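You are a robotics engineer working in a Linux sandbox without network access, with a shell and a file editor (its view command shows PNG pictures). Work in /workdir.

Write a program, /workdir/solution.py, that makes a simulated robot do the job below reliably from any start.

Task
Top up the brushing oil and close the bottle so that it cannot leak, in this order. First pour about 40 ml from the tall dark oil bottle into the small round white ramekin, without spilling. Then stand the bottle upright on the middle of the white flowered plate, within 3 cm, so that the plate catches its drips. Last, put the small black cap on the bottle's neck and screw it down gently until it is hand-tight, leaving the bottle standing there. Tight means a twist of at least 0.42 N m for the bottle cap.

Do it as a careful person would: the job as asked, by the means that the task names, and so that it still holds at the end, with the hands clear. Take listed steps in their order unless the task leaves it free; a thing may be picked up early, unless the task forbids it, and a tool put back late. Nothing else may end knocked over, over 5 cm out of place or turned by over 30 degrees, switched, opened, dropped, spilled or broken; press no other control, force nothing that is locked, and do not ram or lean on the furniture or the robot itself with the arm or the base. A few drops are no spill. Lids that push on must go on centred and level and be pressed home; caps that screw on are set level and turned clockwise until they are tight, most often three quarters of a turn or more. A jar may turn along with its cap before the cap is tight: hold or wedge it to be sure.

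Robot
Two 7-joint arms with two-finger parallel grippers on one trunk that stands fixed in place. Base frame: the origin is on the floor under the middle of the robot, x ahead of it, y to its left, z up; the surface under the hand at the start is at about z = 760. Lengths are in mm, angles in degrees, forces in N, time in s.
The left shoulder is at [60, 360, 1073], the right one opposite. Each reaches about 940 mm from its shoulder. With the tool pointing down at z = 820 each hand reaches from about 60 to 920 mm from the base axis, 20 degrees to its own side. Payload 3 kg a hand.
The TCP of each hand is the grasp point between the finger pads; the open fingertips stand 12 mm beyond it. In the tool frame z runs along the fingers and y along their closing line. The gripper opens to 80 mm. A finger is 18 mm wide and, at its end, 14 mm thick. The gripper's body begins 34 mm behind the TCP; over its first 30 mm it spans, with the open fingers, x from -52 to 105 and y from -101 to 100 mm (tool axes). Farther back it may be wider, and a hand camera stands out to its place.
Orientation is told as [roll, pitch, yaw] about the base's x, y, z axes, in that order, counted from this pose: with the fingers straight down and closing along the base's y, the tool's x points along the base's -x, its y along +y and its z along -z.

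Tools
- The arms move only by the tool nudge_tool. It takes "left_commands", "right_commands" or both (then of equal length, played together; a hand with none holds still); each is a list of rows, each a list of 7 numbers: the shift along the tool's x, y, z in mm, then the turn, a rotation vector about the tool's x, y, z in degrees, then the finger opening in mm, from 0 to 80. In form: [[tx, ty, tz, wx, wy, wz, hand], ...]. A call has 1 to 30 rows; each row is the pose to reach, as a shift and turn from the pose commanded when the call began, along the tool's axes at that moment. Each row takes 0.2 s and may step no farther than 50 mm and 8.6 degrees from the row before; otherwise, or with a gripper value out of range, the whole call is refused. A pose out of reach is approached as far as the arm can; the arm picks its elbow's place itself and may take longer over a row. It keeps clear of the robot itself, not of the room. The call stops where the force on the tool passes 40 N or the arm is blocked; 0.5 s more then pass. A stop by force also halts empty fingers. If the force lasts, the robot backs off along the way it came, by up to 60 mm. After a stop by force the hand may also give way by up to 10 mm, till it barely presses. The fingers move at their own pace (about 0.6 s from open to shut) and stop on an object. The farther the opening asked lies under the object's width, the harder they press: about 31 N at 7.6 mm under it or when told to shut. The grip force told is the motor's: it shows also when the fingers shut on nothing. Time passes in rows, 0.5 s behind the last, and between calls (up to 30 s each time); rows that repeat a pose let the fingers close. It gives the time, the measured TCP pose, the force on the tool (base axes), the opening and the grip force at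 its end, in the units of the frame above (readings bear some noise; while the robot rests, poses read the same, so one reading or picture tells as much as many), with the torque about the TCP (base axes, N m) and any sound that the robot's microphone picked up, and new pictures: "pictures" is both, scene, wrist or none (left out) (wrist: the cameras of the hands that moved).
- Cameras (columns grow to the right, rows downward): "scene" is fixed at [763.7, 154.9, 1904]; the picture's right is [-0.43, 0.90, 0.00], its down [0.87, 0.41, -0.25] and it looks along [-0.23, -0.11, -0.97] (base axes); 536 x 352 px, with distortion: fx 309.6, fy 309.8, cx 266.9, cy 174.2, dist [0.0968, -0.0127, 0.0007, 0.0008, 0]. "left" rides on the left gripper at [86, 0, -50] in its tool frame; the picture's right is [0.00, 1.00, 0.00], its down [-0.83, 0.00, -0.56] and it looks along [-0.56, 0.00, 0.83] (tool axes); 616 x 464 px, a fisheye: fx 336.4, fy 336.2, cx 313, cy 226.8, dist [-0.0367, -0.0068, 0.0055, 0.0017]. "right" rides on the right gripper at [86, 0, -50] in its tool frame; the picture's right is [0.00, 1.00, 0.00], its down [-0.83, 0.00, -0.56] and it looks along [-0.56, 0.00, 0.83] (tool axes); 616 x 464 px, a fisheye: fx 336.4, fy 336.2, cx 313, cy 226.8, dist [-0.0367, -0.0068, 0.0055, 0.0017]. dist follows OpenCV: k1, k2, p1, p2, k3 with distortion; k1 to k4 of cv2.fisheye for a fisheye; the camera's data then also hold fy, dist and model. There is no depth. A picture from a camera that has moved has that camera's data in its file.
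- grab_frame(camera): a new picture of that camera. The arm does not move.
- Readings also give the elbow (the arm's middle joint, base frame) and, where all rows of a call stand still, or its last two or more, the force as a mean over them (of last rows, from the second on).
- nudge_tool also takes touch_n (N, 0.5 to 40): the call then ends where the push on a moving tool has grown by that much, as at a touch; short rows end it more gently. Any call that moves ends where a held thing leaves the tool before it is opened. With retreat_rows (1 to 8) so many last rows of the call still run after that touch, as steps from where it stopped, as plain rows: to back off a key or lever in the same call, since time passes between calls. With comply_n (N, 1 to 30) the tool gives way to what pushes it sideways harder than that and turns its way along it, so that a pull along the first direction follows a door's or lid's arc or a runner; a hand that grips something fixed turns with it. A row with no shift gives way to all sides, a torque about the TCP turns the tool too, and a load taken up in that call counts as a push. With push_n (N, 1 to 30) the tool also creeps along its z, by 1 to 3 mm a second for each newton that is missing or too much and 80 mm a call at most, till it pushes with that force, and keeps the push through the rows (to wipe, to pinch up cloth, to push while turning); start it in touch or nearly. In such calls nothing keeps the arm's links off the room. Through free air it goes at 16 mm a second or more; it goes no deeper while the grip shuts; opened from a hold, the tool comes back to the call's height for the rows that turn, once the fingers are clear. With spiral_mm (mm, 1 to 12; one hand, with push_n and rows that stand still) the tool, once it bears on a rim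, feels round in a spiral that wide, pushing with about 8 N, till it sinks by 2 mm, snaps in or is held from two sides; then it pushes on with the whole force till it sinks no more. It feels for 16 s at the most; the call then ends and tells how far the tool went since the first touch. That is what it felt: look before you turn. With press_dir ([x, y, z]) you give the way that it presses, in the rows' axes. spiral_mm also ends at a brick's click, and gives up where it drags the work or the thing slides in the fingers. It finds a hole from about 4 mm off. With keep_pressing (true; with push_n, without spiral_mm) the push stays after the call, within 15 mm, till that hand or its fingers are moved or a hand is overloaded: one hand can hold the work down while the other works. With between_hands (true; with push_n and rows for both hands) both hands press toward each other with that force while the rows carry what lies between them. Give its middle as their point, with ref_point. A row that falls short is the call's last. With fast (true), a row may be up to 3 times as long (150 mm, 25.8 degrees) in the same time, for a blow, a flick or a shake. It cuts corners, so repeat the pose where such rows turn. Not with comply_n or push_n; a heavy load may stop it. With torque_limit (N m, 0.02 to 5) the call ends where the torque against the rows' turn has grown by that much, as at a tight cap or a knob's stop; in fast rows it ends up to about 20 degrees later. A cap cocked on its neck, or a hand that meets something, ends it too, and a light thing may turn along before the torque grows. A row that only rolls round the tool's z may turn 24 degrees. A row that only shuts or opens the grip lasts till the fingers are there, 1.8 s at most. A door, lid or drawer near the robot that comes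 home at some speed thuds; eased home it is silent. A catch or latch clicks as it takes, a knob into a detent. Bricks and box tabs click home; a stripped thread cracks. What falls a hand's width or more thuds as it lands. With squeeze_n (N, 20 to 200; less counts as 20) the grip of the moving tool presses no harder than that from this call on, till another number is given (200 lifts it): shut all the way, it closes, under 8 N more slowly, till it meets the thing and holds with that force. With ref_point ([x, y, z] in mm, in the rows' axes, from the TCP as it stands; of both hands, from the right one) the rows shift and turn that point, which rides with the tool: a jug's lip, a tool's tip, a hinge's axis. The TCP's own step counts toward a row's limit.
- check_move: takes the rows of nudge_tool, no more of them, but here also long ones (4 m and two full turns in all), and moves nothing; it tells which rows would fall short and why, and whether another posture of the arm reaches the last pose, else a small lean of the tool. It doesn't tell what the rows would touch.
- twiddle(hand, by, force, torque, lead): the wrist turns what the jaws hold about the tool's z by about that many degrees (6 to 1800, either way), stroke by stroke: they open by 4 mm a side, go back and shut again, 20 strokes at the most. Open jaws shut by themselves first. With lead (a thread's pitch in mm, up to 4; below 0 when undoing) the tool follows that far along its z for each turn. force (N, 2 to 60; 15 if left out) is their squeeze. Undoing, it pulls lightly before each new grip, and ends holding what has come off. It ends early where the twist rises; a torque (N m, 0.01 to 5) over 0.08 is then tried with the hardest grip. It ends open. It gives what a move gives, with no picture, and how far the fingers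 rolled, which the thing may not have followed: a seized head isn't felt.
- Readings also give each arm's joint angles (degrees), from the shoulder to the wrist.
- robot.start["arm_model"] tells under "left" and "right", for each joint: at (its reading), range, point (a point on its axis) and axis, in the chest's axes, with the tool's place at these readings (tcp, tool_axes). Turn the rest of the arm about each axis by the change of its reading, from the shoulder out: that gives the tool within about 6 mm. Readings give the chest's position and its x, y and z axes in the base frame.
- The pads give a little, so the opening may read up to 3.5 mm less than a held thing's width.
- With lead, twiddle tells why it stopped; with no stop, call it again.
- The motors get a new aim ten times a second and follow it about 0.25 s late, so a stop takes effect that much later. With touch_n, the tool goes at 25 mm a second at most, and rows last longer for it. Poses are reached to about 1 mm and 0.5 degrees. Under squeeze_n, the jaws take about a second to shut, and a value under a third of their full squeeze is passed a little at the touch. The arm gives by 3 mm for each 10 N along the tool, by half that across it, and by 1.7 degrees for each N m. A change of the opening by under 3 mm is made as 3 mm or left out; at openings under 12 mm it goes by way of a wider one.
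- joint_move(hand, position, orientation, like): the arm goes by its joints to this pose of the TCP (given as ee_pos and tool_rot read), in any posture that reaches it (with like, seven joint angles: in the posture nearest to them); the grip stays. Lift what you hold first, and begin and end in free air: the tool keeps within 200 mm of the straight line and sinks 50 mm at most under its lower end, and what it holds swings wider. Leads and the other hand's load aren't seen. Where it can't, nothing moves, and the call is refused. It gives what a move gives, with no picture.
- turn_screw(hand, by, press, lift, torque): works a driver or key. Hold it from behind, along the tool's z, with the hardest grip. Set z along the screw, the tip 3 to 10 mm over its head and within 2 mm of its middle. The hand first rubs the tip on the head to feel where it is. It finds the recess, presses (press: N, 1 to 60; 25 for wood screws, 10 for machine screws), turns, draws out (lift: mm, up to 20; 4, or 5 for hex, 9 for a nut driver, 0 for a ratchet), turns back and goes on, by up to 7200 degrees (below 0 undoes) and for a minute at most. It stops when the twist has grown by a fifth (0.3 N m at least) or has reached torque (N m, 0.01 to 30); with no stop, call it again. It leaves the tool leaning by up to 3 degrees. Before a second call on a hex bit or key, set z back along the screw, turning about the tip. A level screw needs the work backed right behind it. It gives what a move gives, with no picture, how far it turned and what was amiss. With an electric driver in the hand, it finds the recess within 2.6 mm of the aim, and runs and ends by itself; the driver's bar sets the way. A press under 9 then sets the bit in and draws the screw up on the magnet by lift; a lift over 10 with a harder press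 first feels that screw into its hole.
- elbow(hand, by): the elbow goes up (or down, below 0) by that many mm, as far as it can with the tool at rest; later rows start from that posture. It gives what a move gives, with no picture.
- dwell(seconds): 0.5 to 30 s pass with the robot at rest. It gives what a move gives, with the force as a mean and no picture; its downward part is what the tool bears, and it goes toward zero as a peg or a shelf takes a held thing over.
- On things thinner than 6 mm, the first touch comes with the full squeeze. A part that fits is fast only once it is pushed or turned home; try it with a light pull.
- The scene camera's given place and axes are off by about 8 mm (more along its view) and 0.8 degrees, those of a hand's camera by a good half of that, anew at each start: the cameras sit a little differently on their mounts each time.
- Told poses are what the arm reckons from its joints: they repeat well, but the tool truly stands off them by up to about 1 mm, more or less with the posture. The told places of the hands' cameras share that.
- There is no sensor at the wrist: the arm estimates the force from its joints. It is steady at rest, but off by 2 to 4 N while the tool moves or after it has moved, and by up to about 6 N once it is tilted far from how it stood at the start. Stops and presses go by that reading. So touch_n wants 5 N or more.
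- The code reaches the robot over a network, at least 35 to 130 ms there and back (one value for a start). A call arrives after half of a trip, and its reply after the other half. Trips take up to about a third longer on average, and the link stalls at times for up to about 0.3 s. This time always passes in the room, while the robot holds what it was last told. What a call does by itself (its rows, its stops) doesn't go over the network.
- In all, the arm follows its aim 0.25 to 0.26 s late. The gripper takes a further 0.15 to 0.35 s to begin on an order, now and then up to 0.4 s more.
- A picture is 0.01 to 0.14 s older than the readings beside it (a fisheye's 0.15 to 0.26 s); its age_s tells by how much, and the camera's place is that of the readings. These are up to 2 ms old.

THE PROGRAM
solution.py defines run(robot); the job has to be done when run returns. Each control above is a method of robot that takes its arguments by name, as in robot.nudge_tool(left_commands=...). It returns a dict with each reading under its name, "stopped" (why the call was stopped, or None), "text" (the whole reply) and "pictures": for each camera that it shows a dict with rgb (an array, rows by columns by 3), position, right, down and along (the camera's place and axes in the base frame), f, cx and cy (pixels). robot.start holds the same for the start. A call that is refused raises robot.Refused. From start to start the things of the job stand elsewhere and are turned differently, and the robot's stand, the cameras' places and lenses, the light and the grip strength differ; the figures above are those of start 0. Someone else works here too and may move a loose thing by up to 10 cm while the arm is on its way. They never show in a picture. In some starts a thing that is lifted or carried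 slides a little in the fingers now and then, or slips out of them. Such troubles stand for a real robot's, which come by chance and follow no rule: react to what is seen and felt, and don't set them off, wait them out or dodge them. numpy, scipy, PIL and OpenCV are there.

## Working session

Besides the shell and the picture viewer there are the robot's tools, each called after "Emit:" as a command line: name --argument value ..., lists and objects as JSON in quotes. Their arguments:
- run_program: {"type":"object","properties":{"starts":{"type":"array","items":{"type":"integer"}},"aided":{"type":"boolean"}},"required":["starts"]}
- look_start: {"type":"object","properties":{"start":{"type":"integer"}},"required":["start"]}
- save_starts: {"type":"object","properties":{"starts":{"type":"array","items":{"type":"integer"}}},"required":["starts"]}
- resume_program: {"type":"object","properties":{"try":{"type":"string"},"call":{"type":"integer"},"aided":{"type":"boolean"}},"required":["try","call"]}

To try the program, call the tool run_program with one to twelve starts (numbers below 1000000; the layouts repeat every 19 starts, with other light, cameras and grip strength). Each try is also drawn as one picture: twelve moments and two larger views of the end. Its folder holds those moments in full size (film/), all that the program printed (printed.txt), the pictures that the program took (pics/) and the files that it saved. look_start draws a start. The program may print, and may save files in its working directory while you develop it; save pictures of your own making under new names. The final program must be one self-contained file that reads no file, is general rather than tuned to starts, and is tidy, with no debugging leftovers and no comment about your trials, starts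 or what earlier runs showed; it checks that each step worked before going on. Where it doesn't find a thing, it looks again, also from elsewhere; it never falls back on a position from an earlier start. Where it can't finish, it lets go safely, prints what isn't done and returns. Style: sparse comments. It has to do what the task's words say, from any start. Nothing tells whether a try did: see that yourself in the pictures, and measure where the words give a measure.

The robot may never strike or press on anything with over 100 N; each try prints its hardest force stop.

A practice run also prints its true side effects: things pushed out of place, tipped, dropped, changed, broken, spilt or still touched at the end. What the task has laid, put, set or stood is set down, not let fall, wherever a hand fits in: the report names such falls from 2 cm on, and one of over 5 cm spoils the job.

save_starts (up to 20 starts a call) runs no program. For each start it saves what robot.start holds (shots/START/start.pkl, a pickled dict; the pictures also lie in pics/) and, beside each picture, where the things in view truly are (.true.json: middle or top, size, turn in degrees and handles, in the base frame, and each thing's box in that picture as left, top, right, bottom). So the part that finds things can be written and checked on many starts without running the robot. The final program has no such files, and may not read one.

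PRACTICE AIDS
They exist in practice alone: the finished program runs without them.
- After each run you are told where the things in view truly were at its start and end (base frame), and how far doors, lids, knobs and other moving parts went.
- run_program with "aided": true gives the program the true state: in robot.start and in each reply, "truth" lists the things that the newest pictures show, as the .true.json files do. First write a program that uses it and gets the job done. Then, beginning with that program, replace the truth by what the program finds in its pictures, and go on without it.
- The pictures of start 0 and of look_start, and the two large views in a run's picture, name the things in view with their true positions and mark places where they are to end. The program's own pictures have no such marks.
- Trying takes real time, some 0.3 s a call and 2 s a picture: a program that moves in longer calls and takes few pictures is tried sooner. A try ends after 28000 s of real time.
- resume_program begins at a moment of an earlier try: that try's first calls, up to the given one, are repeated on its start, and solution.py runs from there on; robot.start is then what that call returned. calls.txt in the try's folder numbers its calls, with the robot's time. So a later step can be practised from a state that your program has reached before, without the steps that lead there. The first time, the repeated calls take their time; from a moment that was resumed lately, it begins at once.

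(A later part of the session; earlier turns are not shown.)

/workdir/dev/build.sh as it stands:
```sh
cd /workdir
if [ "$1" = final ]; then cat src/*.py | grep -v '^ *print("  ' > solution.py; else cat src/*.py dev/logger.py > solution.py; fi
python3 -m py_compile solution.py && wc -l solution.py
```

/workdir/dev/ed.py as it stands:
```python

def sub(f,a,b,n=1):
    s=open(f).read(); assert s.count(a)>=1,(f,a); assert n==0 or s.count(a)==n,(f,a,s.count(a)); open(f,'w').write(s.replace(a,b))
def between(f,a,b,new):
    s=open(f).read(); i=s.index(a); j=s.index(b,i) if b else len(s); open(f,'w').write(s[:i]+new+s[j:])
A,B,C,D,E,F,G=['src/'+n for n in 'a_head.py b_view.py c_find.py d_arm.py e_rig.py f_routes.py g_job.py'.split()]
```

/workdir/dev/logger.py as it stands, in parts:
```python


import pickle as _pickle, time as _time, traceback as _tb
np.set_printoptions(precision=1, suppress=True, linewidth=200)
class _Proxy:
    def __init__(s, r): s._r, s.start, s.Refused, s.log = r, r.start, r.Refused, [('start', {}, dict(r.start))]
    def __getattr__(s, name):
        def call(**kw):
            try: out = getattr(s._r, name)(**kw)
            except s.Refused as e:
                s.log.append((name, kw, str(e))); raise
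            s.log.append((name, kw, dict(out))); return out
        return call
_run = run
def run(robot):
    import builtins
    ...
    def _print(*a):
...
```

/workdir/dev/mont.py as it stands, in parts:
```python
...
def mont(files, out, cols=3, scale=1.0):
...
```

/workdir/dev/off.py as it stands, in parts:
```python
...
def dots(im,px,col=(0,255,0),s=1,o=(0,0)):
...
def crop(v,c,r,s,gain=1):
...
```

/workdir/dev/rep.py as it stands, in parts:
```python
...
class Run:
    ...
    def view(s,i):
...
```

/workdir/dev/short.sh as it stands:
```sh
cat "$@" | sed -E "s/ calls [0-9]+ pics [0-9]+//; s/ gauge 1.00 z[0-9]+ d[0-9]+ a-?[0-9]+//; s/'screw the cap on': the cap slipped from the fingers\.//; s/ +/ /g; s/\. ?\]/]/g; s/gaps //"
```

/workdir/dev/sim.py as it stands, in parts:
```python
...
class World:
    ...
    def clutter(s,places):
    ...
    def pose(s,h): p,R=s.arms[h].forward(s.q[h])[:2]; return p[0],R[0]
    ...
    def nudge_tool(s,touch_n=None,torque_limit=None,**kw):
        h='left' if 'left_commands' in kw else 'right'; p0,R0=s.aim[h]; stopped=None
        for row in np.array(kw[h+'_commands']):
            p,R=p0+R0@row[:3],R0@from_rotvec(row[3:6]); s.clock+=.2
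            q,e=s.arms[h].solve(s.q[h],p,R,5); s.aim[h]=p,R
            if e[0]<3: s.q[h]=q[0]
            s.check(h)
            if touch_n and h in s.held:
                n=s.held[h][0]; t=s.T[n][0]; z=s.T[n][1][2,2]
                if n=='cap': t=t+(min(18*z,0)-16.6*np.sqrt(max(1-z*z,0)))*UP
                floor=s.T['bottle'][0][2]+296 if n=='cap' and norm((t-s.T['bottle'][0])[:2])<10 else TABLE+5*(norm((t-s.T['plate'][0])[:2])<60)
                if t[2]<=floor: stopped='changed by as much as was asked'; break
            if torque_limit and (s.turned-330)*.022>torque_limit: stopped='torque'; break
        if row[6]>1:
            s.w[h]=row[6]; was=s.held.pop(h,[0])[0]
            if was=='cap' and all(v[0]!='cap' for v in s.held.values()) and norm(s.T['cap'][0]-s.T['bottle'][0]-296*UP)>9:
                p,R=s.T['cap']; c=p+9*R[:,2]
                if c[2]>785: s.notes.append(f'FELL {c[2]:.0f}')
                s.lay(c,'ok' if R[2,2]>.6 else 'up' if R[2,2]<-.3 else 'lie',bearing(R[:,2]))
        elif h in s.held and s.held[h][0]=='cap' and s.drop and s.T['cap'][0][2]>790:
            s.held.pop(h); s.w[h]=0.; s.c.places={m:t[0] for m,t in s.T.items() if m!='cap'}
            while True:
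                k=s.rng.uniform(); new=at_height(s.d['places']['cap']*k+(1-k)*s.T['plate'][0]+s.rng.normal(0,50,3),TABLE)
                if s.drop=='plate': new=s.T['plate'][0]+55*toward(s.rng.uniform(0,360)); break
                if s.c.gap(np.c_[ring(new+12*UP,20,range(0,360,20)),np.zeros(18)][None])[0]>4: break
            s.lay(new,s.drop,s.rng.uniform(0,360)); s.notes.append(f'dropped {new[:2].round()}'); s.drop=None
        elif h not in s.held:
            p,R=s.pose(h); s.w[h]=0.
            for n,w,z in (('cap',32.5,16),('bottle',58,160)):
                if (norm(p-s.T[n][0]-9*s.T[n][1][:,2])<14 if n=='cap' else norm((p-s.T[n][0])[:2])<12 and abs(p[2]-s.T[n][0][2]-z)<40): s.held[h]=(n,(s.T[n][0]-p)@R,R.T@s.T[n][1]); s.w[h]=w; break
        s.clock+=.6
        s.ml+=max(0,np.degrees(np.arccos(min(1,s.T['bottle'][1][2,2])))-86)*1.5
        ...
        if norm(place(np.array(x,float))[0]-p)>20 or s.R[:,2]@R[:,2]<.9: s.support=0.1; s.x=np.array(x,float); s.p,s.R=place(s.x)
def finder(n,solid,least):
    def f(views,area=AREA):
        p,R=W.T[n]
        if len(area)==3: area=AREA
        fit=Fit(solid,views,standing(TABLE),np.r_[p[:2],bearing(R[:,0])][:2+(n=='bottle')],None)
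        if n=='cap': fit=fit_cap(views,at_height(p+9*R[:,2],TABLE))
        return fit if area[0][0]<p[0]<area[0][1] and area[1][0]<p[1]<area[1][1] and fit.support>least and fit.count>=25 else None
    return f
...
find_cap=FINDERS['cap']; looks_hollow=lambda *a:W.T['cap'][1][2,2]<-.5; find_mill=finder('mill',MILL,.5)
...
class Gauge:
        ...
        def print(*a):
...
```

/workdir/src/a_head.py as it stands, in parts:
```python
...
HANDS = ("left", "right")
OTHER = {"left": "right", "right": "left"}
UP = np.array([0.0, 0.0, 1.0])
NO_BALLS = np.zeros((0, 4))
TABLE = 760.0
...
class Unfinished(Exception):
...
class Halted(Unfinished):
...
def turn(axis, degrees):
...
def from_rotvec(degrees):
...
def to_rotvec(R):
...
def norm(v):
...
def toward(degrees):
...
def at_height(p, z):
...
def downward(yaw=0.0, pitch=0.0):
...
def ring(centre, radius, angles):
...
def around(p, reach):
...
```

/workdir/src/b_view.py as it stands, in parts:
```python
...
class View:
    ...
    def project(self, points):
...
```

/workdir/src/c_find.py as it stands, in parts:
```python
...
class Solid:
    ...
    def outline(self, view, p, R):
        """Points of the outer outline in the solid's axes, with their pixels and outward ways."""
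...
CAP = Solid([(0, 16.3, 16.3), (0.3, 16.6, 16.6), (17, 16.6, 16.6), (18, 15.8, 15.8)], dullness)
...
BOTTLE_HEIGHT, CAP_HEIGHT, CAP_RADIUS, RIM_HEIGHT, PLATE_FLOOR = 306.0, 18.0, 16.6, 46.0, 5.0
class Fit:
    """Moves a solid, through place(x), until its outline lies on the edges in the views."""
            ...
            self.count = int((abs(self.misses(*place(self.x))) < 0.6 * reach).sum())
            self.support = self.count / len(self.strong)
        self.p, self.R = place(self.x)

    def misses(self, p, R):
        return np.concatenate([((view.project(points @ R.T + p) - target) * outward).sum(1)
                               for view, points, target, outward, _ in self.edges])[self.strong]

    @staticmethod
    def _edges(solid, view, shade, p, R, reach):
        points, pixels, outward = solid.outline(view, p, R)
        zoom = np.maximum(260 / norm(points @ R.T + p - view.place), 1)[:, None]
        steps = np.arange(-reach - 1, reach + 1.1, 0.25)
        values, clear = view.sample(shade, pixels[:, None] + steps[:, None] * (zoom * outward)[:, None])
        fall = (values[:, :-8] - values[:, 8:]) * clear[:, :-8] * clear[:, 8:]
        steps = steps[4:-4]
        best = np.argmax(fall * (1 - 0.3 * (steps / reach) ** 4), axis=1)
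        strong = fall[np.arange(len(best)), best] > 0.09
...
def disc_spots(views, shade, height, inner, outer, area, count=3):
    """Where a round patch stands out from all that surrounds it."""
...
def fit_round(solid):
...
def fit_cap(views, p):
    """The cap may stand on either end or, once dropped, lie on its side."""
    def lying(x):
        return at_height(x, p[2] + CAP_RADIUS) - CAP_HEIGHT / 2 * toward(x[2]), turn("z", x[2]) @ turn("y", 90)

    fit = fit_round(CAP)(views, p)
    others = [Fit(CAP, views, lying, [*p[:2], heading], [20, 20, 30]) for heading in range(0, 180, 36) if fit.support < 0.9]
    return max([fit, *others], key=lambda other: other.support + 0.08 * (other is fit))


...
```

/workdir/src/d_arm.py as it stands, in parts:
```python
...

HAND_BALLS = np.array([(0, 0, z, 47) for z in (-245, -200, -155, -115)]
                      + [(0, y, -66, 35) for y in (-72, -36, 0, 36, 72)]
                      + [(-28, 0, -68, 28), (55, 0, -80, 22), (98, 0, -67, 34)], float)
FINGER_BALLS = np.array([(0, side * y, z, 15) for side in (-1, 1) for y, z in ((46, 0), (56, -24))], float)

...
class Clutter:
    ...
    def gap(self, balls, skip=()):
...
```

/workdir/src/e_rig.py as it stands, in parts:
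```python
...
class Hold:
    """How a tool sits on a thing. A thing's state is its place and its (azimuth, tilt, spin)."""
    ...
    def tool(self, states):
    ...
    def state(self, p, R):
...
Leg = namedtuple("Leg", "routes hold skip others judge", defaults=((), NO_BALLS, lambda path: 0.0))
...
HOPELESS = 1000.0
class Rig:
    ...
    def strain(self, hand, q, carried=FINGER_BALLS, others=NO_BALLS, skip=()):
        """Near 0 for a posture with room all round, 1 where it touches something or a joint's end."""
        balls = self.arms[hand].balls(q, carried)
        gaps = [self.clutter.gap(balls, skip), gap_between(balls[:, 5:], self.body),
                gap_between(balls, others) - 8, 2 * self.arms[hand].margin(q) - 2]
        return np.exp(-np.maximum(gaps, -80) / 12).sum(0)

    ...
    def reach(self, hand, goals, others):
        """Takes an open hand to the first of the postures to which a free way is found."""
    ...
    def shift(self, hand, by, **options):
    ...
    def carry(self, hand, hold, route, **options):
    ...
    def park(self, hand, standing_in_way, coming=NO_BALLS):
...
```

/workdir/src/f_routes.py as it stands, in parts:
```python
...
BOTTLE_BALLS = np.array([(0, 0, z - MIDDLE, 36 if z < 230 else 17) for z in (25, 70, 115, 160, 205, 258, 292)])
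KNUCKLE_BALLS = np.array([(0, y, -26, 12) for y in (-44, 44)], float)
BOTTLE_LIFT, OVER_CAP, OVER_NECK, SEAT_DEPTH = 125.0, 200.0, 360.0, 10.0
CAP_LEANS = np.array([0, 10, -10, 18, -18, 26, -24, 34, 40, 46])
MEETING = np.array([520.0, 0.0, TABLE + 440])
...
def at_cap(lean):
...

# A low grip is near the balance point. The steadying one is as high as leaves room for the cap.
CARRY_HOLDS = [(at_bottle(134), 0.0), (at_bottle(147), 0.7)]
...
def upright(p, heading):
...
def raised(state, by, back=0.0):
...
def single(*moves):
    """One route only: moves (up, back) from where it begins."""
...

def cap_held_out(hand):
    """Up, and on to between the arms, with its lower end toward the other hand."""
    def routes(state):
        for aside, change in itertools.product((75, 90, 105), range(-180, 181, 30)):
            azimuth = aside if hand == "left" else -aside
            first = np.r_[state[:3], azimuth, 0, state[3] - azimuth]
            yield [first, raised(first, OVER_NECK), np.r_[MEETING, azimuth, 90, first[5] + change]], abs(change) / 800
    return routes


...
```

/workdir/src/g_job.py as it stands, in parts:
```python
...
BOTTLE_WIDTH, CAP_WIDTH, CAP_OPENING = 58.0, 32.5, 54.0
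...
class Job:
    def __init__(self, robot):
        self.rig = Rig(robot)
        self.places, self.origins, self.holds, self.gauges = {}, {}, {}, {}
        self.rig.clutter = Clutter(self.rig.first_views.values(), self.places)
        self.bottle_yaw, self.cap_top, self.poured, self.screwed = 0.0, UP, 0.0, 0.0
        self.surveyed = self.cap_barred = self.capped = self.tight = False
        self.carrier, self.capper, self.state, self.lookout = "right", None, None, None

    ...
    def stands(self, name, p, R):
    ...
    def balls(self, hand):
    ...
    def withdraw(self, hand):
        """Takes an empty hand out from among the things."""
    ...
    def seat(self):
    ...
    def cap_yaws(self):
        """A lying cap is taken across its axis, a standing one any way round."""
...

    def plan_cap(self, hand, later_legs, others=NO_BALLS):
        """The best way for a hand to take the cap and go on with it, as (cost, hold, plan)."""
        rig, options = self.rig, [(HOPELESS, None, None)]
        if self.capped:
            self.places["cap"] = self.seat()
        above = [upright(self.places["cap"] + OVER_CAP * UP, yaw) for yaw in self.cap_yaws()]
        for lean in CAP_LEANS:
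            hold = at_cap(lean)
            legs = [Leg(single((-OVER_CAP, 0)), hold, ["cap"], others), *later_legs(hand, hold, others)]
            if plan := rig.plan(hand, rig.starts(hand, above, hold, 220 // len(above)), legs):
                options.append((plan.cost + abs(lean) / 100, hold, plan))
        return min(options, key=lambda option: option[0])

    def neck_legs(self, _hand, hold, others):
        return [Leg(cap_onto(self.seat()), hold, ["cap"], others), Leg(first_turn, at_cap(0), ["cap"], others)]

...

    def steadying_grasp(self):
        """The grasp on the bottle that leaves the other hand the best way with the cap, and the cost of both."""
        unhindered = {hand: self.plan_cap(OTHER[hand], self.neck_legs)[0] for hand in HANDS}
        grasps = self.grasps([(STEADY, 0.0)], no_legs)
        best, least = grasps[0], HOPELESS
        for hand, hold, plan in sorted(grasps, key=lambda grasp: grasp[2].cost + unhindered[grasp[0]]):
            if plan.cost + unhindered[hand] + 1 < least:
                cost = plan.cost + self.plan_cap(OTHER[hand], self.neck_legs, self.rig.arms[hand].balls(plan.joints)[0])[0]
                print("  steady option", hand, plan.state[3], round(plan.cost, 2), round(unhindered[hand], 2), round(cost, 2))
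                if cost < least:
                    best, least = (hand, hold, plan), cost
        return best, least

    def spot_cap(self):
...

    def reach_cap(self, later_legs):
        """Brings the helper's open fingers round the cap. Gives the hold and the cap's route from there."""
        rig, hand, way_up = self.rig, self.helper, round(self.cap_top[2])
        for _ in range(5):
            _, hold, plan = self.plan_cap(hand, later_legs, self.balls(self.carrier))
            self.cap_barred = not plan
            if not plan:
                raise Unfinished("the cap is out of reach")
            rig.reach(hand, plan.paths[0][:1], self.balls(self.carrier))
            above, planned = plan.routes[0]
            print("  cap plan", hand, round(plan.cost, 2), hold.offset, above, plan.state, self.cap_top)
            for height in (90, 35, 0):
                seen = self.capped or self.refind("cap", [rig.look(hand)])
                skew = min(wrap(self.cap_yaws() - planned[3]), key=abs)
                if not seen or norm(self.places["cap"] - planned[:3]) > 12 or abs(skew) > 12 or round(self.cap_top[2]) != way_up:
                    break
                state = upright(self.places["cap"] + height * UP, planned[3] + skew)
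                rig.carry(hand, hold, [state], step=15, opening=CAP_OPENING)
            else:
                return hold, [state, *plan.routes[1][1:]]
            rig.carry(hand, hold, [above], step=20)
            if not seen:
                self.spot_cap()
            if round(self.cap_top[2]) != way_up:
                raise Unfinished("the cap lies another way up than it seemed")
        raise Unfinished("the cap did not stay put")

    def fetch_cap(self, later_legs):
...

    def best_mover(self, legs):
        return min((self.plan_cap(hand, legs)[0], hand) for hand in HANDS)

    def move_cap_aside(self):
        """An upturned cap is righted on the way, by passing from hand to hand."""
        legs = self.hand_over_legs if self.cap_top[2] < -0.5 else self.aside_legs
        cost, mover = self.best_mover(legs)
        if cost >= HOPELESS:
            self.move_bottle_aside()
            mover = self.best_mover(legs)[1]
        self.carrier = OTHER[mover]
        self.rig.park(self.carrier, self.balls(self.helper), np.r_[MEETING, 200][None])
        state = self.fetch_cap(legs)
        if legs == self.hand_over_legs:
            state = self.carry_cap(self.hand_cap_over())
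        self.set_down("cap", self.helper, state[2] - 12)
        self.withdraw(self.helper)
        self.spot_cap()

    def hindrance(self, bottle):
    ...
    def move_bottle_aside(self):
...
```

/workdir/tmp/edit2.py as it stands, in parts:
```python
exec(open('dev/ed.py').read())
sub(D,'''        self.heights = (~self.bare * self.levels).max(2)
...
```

View /workdir/tmp/a.png

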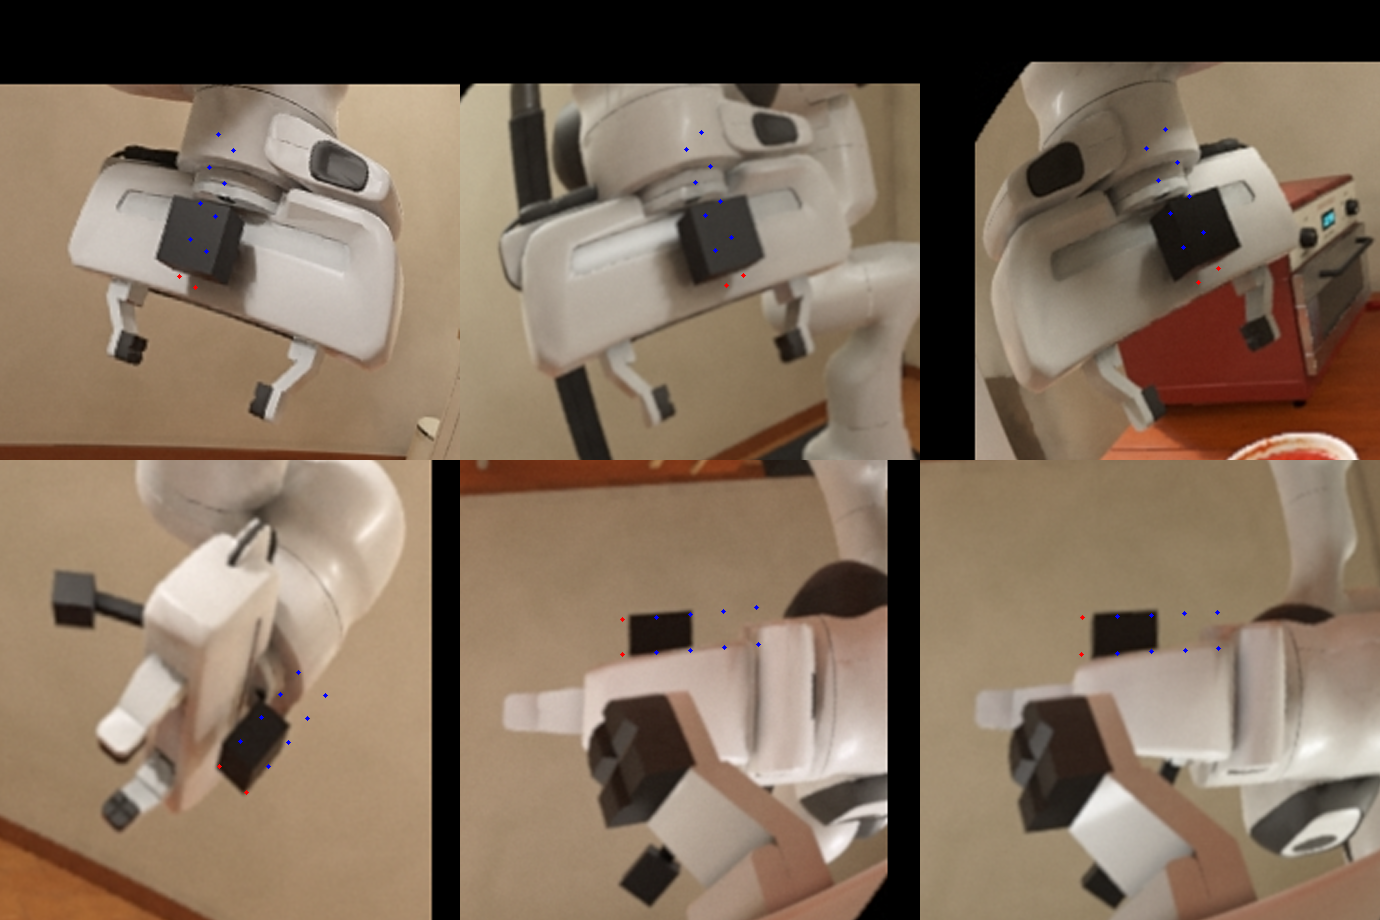

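```bash
cd /workdir && export OMP_NUM_THREADS=1 OPENBLAS_NUM_THREADS=1; cp -r src bak/src_1110; cat > /tmp/p4.py <<'EOF'
exec(open('dev/ed.py').read())
between(D,'HAND_BALLS =','FINGER_BALLS =','''# Wrist, gripper body, the box on its back, and the camera on its stalk.
HAND_BALLS = np.array([(0, 0, z, 47) for z in (-245, -200, -155, -115)] + [(0, y, -112, 28) for y in (-64, 64)]
                      + [(0, y, -66, 35) for y in (-72, -36, 0, 36, 72)] + [(0, y, -52, 22) for y in (-84, 84)]
                      + [(-40, -7, -56, 20), (-40, 7, -56, 20), (-36, 0, -70, 24)]
                      + [(55, 0, -80, 18), (96, 0, -63, 28)], float)
''')
sub(E,'''"""Near 0 for a posture with room all round, 1 where it touches something or a joint's end."""''','''"""Near 0 for a posture with room all round, 1 or more where it touches something or a joint's end."""''')
sub(E,'return np.exp(-np.maximum(gaps, -80) / 12).sum(0)','return np.exp(-np.maximum(gaps, -80) / 12).sum(0) + np.maximum(1 - gaps[0] / 5, 0)')
sub(F,'''KNUCKLE_BALLS = np.array([(0, y, -26, 12) for y in (-44, 44)], float)
''','''KNUCKLE_BALLS = np.array([(0, y, -26, 12) for y in (-44, 44)], float)
''')
sub(F,'''# A low grip is near''','''def on_cap(lean, side):
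    """One tip of the wide open fingers stands on the cap."""
    R, tip = downward(0, lean), (-5 * np.sign(lean), 47 * side, 12)
    return Hold(CAP_HEIGHT * UP - R @ tip, R, fingers=KNUCKLE_BALLS * (1, 1.3, 1, 1))


CAP_HOLDS = [(at_cap(lean), abs(lean) / 100) for lean in CAP_LEANS]
TIP_HOLDS = [(on_cap(lean, side), abs(lean) / 100) for lean in (-24, -12, 12, 26) for side in (-1, 1)]
# A low grip is near''')
sub(F,'''def cap_held_out(hand):''','''def cap_drawn(clutter):
    """Along the table to where there is more room, and up."""
    def routes(state):
        for end in ring(state[:3], 70, range(0, 360, 30)):
            low = np.c_[np.linspace(state[:3], end, 4)[1:] + 25 * UP, [CAP_RADIUS] * 3]
            if clutter.gap(low[None], ["cap"])[0] > 0:
                room = clutter.gap(np.r_[end + 110 * UP, 0][None, None], ["cap"])[0]
                yield [state, *(upright(end + up * UP, state[3]) for up in (0, OVER_CAP))], norm(end - MEETING) / 200 - room / 50
    return routes


def cap_held_out(hand):''')
between(G,'    def plan_cap(','    def neck_legs','''    def bumped(self, p, R):
        return any(norm((p - at)[:2]) < 15 and norm(to_rotvec(R.T @ axes)) < 25 for at, axes in self.bumps)

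    def plan_cap(self, hand, later_legs, others=NO_BALLS, holds=CAP_HOLDS):
        """The best way for a hand to take the cap and go on with it, as (cost, hold, plan)."""
        rig, options = self.rig, [(HOPELESS, None, None)]
        if self.capped:
            self.places["cap"] = self.seat()
        above = [upright(self.places["cap"] + OVER_CAP * UP, yaw) for yaw in self.cap_yaws()]
        for hold, price in holds:
            starts = rig.starts(hand, above, hold, 220 // len(above))
            legs = [Leg(single((-OVER_CAP, 0)), hold, ["cap"], others), *later_legs(hand, hold, others)]
            if plan := rig.plan(hand, [start for start in starts if not self.bumped(*hold.tool(start[2]))], legs):
                options.append((plan.cost + price, hold, plan))
        return min(options, key=lambda option: option[0])

''')
sub(G,'''    def steadying_grasp(self):''','''    def drawing_legs(self, _hand, hold, others):
        return [Leg(cap_drawn(self.rig.clutter), hold, ["cap"], others)]

    def steadying_grasp(self):''')
sub(G,'''    def reach_cap(self, later_legs):''','''    def sink(self, hold, state, opening):
        """Lowers the helper's empty hand. A pose in which it meets something is not tried again."""
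        rig, hand = self.rig, self.helper
        if rig.carry(hand, hold, [state], step=5, opening=opening, touch_n=14):
            print("  bump", rig.now["stopped"])
            self.bumps.append(rig.pose(hand))
            rig.shift(hand, 110 * UP, step=15)
            raise Halted("the hand met something on its way to the cap")

    def reach_cap(self, later_legs):''')
sub(G,'rig.carry(hand, hold, [state], step=15, opening=CAP_OPENING)','self.sink(hold, state, CAP_OPENING)')
between(G,'    def best_mover(','        state = self.fetch_cap(legs)','''    def best_mover(self, legs, holds=CAP_HOLDS):
        return min((self.plan_cap(hand, legs, holds=holds)[0], hand) for hand in HANDS)

    def call_on(self, legs, holds=CAP_HOLDS):
        """Makes the hand that is best for this the helper, and tells whether there is one."""
        cost, hand = self.best_mover(legs, holds)
        if cost < HOPELESS:
            self.carrier = OTHER[hand]
            self.rig.park(self.carrier, self.balls(hand), np.r_[MEETING, 200][None])
        return cost < HOPELESS

    def draw_cap_out(self):
        """Draws a hemmed-in cap into the open, under a fingertip."""
        rig, hand = self.rig, self.helper
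        _, hold, plan = self.plan_cap(hand, self.drawing_legs, self.balls(self.carrier), TIP_HOLDS)
        rig.reach(hand, plan.paths[0][:1] if plan else [], self.balls(self.carrier))
        start, end, above = plan.routes[1]
        print("  draw", hand, round(plan.cost, 2), hold.offset, start, end)
        self.sink(hold, raised(start, 25), 80)
        rig.shift(hand, -36 * UP, step=1.3, rest=0, touch_n=6)
        rig.shift(hand, (end - start)[:3], step=4, push_n=7, press_dir=(-UP @ rig.aims[hand][1]).tolist())
        rig.carry(hand, hold, [above], step=20)
        self.stands("cap", end, None)

    def move_cap_aside(self):
        legs = self.hand_over_legs if self.cap_top[2] < -0.5 else self.aside_legs
        for attempt in range(2):
            if attempt:
                self.move_bottle_aside()
            if self.call_on(legs):
                self.lay_cap_aside(legs)
                return self.spot_cap()
            if self.call_on(self.drawing_legs, TIP_HOLDS):
                self.draw_cap_out()
                return self.spot_cap()
        raise Unfinished("the cap is out of reach")

    def lay_cap_aside(self, legs):
        """An upturned cap is righted on the way, by passing from hand to hand."""
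''')
sub(G,'''        self.withdraw(self.helper)
        self.spot_cap()
''','''        self.withdraw(self.helper)
''')
sub(G,'self.places, self.origins, self.holds, self.gauges = {}, {}, {}, {}','self.places, self.origins, self.holds, self.gauges, self.bumps = {}, {}, {}, {}, []')
EOF
python3 /tmp/p4.py; sh dev/build.sh; cat dev/e32.py; grep -v -E ' tip | held |hollow|note bottle' runs/026_start106/debug.txt | sed -n '19,80p' | cut -c1-170
```

```text
1863 solution.py
_init = Job.__init__
def _new(s, robot):
    _init(s, robot); s.poured = 40.0
Job.__init__ = _new
[149] The bottle stands 2 mm from the plate's middle.
[159]   note cap (array([797.4,  25.9]), 1.0, 64)
[159]   steady option right -44.87068199184253 0.07 1.11 1000.07
[159]   steady option right 135.1293180081575 0.08 1.11 3.11
[159]   steady option left 45.12931800815747 0.48 1.47 4.11
[159]   grasp right 188.0 [493.4 -72.7 918.  135.1   0.    0. ] 0.08
[180]   note plate (array([491.9, -71.6]), 0.87, 53)
[184]   cap plan left 2.77 [ 0.   0.  16.5] [797.4  25.9 960.  140.    0.    0. ] [ 495.2  -70.4 1061.   260.     0.     0. ] [0. 0. 1.]
[185]   note cap (array([800.5,  27.2]), 1.0, 63)
[187]   note cap (array([801.7,  27.6]), 1.0, 66)
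[189]   note cap (array([801.5,  27.3]), 1.0, 69)
[192] Setback in the step 'screw the cap on': the cap slipped from the fingers.
[210]   note cap (array([830.3,   5.4,  32.4]), 0.91, 53)
[210]   grasp right 134.0 [495.2 -70.4 918.  134.9   0.    0. ] 0.33
[234]   plan 3 3 0.02 [ 491.9  138.4 1038.   120.     0.     0. ]
[240]   set down bottle stopped in row 27 (right hand): the force on the tool changed by as much as was asked; the [492.2 138.3 911.5]
[246] Setback in the step 'screw the cap on': the cap is out of reach.
[249]   grasp left 134.0 [ 492.2  138.3  913.  -150.2    0.     0. ] 0.19
[274]   plan 3 3 0.04 [ 491.9  -71.6 1043.  -105.     0.     0. ]
[284]   note plate (array([494.7, -69.8]), 0.89, 54)
[286]   note plate (array([494. , -70.5]), 0.85, 52)
[288]   set down bottle stopped in row 10 (left hand): the force on the tool changed by as much as was asked; the  [494.  -70.7 915.6]
[291] The bottle stands 3 mm from the plate's middle.
[302]   note cap (array([839.5,   6.3]), 1.0, 67)
[310]   cap plan left 0.91 [ 0.   0.  18.8] [ 839.5    6.3  960.  -160.     0.     0. ] [ 520.    0. 1200.   75.   90. -205.] [-0. -0. -1.]
[311]   note cap (array([842.6,   3.3]), 1.0, 63)
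[313]   note cap (array([842.5,   4.7]), 1.0, 62)
[315]   note cap (array([842.7,   4.4]), 1.0, 65)
[319]   hand over (np.float64(1.76), array([ 525.1,   15. , 1223.9, -105. ,   90.1,  115.3]), array([ 389. , -252.4,  760. ,  -49.6,    0. ,    0. ]))
[335]   set down cap stopped in row 20 (right hand): the force on the tool changed by as much as was asked; the [ 387.9 -251.7  762. ]
[341]   note cap (array([ 386.7, -252.8]), 1.0, 65)
[341]   steady option right -14.60294595874251 0.14 0.44 1000.14
[341]   steady option right 75.39705404125749 0.2 0.44 1000.2
[341]   steady option left -104.60294595874251 0.06 0.7 1.38
[341]   grasp left 188.0 [ 496.   -72.5  918.  -104.6    0.     0. ] 0.06
[363]   note plate (array([494.5, -70.6]), 0.87, 54)
[366]   cap plan right 1.32 [ 0.  0. 15.] [ 386.7 -252.8  960.   140.     0.     0. ] [ 497.7  -73.2 1061.    20.     0.     0. ] [0. 0. 1.]
[367]   note cap (array([ 388.4, -250.2]), 1.0, 66)
[369]   note cap (array([ 389.2, -251. ]), 1.0, 68)
[371]   note cap (array([ 389.4, -250.9]), 1.0, 68)
[377]   seat 10.099999999999909 -0.1994060005317806 [-0.4  0.3  0.7] [ 0.2 -1.  -0.2]
[378]   plan 2 1 0.69 [ 497.7  -73.2 1061.    20.     0.     0. ]
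[381]   first None 99.99939076577905 [ 0.4 -2.7  7.2]
[382]   twiddle the twist at the wrist rose to the torque asked for 312.999390765779 [ 497.8  -74.4 1072.1]
[383] The cap is tight at 0.60 N m after 313 degrees.
[394] The bottle stands 2 mm from the plate's middle.
[401] Done.
```

```bash
cd /workdir && export OMP_NUM_THREADS=1 OPENBLAS_NUM_THREADS=1; (timeout 570 python3 dev/sim.py 0 0 1 2 3 4 5 6 7 8 9 10 11 > tmp/s_a.txt 2>&1 &); cat > dev/t51.py <<'EOF'
exec(open('dev/rep.py').read())
import builtins; print=lambda *a:None
r=Run('026_start106'); ims=[]
for i in (210,302):
    v=r.view(i); p=np.array([838,6,760.]); a=fit_round(CAP)([v],p); b=find_cap([v],around(np.array([801,27]),130)); builtins.print(a.x,a.support,b.x,b.support,norm(v.place-p),disc_spots([v],darkness,12,9,27,around(np.array([801,27]),130),3))
    for f in (a,b):
        im,o=crop(v,v.project(p+9*UP),35,5,1.5); ims.append(dots(im,CAP.outline(v,f.p,f.R)[1],s=5,o=o))
mont(ims,'tmp/a.png',4)
EOF
python3 dev/t51.py
```

```text
[839.47   2.1 ] 0.8253968253968254 [830.18   5.51  34.38] 0.9285714285714286 376.8580847759442 [(array([829.,   0., 772.]), 0.48000001907348633), (array([671.5, 157.5, 772. ]), 0.20817577838897705), (array([679., 120., 772.]), 0.20470309257507324)]
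[839.52   6.13] 1.0 [839.33   6.19] 1.0 262.4512190340394 [(array([831.5,   5. , 772. ]), 0.48000001907348633), (array([689. , 132.5, 772. ]), 0.26908475160598755), (array([769., 120., 772.]), 0.18579603731632233)]
```

View /workdir/tmp/a.png

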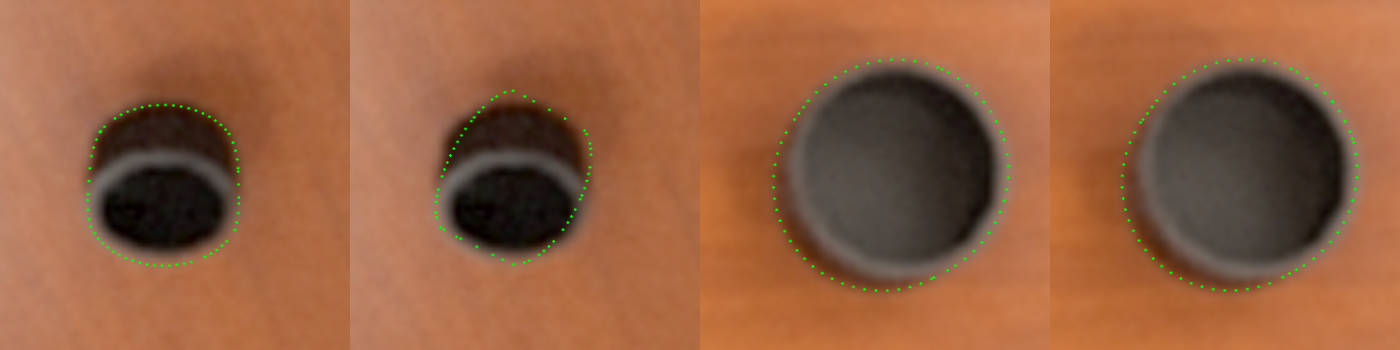

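```bash
cd /workdir && export OMP_NUM_THREADS=1 OPENBLAS_NUM_THREADS=1; cat > /tmp/p5.py <<'EOF'
exec(open('dev/ed.py').read())
sub(C,'''    @staticmethod
    def _edges''','''    def closeness(self):
        return np.exp(-self.misses(self.p, self.R) ** 2).sum() / max(len(self.strong), 1)

    @staticmethod
    def _edges''')
sub(C,'''for heading in range(0, 180, 36) if fit.support < 0.9]
    return max([fit, *others], key=lambda other: other.support + 0.08 * (other is fit))''','''for heading in range(0, 180, 36) if fit.closeness() < 0.8]
    return max([fit, *others], key=lambda other: other.closeness() + 0.08 * (other is fit))''')
EOF
python3 /tmp/p5.py; cat > dev/t52.py <<'EOF'
exec(open('dev/rep.py').read())
import builtins,re; print=lambda *a:None
rng=np.random.default_rng(0); real=[]; syn=[]
for run in ['026_start106','026_start117','025_start103','025_start111','024_start71','024_start74','025_start100','025_start105','025_start109']:
    r=Run(run)
    for i,x in re.findall(r'\[(\d+)\]   note cap \(array\(\[([^\]]*)\]',open(f'runs/{run}/debug.txt').read())[1:10]:
        i=int(i); v=r.view(i); p=at_height([float(a) for a in x.split(',')],TABLE)
        def lying(x): return at_height(x,p[2]+CAP_RADIUS)-CAP_HEIGHT/2*toward(x[2]),turn('z',x[2])@turn('y',90)
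        def both(v): return fit_round(CAP)([v],p).closeness(),max(Fit(CAP,[v],lying,[*p[:2],h],[20,20,30]).closeness() for h in range(0,180,36))
        real.append((*both(v),norm(v.place-p)))
        m=np.zeros(v.clear.shape,np.uint8); cv2.fillConvexPoly(m,cv2.convexHull(v.project(CAP.mesh.reshape(-1,3)*1.3+p).astype(np.int32)),1)
        im=cv2.inpaint(v.rgb.astype(np.uint8),m,3,cv2.INPAINT_TELEA).astype(np.float32); a,R=lying([*p[:2],rng.uniform(0,180)])
        m=np.zeros(np.array(v.clear.shape)*4,np.float32); cv2.fillConvexPoly(m,cv2.convexHull((v.project(CAP.mesh.reshape(-1,3)@R.T+a)*4+2).astype(np.int32)),1)
        m=cv2.GaussianBlur(cv2.resize(m,None,fx=.25,fy=.25,interpolation=cv2.INTER_AREA),(0,0),.8)[...,None]
        v.rgb=(im*(1-m)+m*40+rng.normal(0,2,im.shape)).astype(np.float32); v.shades={}; syn.append((*both(v),norm(v.place-p)))
real,syn=np.array(real),np.array(syn); P=lambda a:np.percentile(a,[0,5,50,95,100])
builtins.print(len(real),'real: stand',P(real[:,0]),'diff',P(real[:,0]-real[:,1]),'\nsyn: stand',P(syn[:,0]),'diff',P(syn[:,0]-syn[:,1]))
EOF
python3 dev/t52.py
```

```text
60 real: stand [0.44 0.59 0.84 0.96 0.97] diff [-0.02  0.1   0.51  0.65  0.72] 
syn: stand [0.17 0.23 0.3  0.47 0.58] diff [-0.76 -0.75 -0.65 -0.51 -0.39]
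```

```bash
cd /workdir && export OMP_NUM_THREADS=1 OPENBLAS_NUM_THREADS=1; sed -i 's/if fit.closeness() < 0.8\]/if fit.closeness() < 0.7]/; s/other.closeness() + 0.08/other.closeness() + 0.15/' src/c_find.py; python3 - <<'EOF'
exec(open('/workdir/dev/ed.py').read())
S='dev/sim.py'
sub(S,'def finder(n,solid,least):','    def closeness(s): return s.support\ndef finder(n,solid,least):')
sub(S,'''            if torque_limit and''','''            if kw.get('push_n') and row[6]==80 and h not in s.held:
                s.T['cap'][0]=s.T['cap'][0]+(p-was_p)*[1,1,0]
                if 'drawn' not in s.notes[-1:]: s.notes.append('drawn')
            if torque_limit and''')
sub(S,'''            p,R=p0+R0@row[:3],R0@from_rotvec(row[3:6]); s.clock+=.2''','''            was_p=s.aim[h][0]; p,R=p0+R0@row[:3],R0@from_rotvec(row[3:6]); s.clock+=.2''')
sub(S,'''                if s.drop=='plate':''','''                if os.environ.get('MILL'): new=s.T['mill'][0]+s.rng.uniform(44.5,52)*toward(s.rng.uniform(-170,-20)); break
                if s.drop=='plate':''')
EOF
sh dev/build.sh; MILL=1 DROP=ok timeout 560 python3 dev/sim.py 0 3 5 8 11 > tmp/s_b.txt 2>&1; for f in a b; do sh dev/short.sh tmp/s_$f.txt; done | cut -c1-200
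```

```text
1866 solution.py
0 0 24s [18. 20] rr h44 Done.
0 1 19s [18. 26] rr h44 Done.
0 2 36s [12. 17] rcr h55 Done.
0 3 29s [25. 24] rr h44 Done.
0 4 29s [17. 21] rr h44 Done.
0 5 24s [26. 26] lr h55 Done.
0 6 25s [ 2. 29] lcr h44 Done.
0 7 21s [13. 21] rr h44 Done.
0 8 16s [16. 19] lr h44 Done.
0 3 35s [ 8. 33] rr h44 dropped [710. 96] drawn ~~~~~~~~~~~~^^
 File "/workdir/src/g_job.py", line 745, in ready_cap
 self.move_cap_aside()
 ~~~~~~~~~~~~~~~~~~~^^
 File "/workdir/src/g_job.py", line 640, in move_cap_aside
 self.draw_cap_out()
 ~~~~~~~~~~~~~~~~~^^
 File "/workdir/src/g_job.py", line 629, in draw_cap_out
 self.stands("cap", end, None)
 ~~~~~~~~~~~^^^^^^^^^^^^^^^^^^
 File "/workdir/src/g_job.py", line 96, in stands
 on_plate = name in ("bottle", "cap") and "plate" in self.places and norm((p - self.places["plate"])[:2]) < 70
 ~~^~~~~~~~~~~~~~~~~~~~~~
ValueError: operands could not be broadcast together with shapes (6,) (3,) 

0 5 33s [ 7. 33] lr h55 dropped [703. 149] drawn ~~~~~~~~~~~~^^
 File "/workdir/src/g_job.py", line 745, in ready_cap
 self.move_cap_aside()
 ~~~~~~~~~~~~~~~~~~~^^
 File "/workdir/src/g_job.py", line 640, in move_cap_aside
 self.draw_cap_out()
 ~~~~~~~~~~~~~~~~~^^
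 File "/workdir/src/g_job.py", line 629, in draw_cap_out
 self.stands("cap", end, None)
 ~~~~~~~~~~~^^^^^^^^^^^^^^^^^^
 File "/workdir/src/g_job.py", line 96, in stands
 on_plate = name in ("bottle", "cap") and "plate" in self.places and norm((p - self.places["plate"])[:2]) < 70
 ~~^~~~~~~~~~~~~~~~~~~~~~
ValueError: operands could not be broadcast together with shapes (6,) (3,) 

0 8 24s [10. 32] lr h44 dropped [803. 142] drawn ~~~~~~~~~~~~^^
 File "/workdir/src/g_job.py", line 745, in ready_cap
 self.move_cap_aside()
 ~~~~~~~~~~~~~~~~~~~^^
 File "/workdir/src/g_job.py", line 640, in move_cap_aside
 self.draw_cap_out()
 ~~~~~~~~~~~~~~~~~^^
 File "/workdir/src/g_job.py", line 629, in draw_cap_out
 self.stands("cap", end, None)
 ~~~~~~~~~~~^^^^^^^^^^^^^^^^^^
 File "/workdir/src/g_job.py", line 96, in stands
 on_plate = name in ("bottle", "cap") and "plate" in self.places and norm((p - self.places["plate"])[:2]) < 70
 ~~^~~~~~~~~~~~~~~~~~~~~~
ValueError: operands could not be broadcast together with shapes (6,) (3,) 

0 11 83s [16. 40] rcr h44 dropped [809. 118] 'screw the cap on': the cap is out of reach. GAVE UP
```

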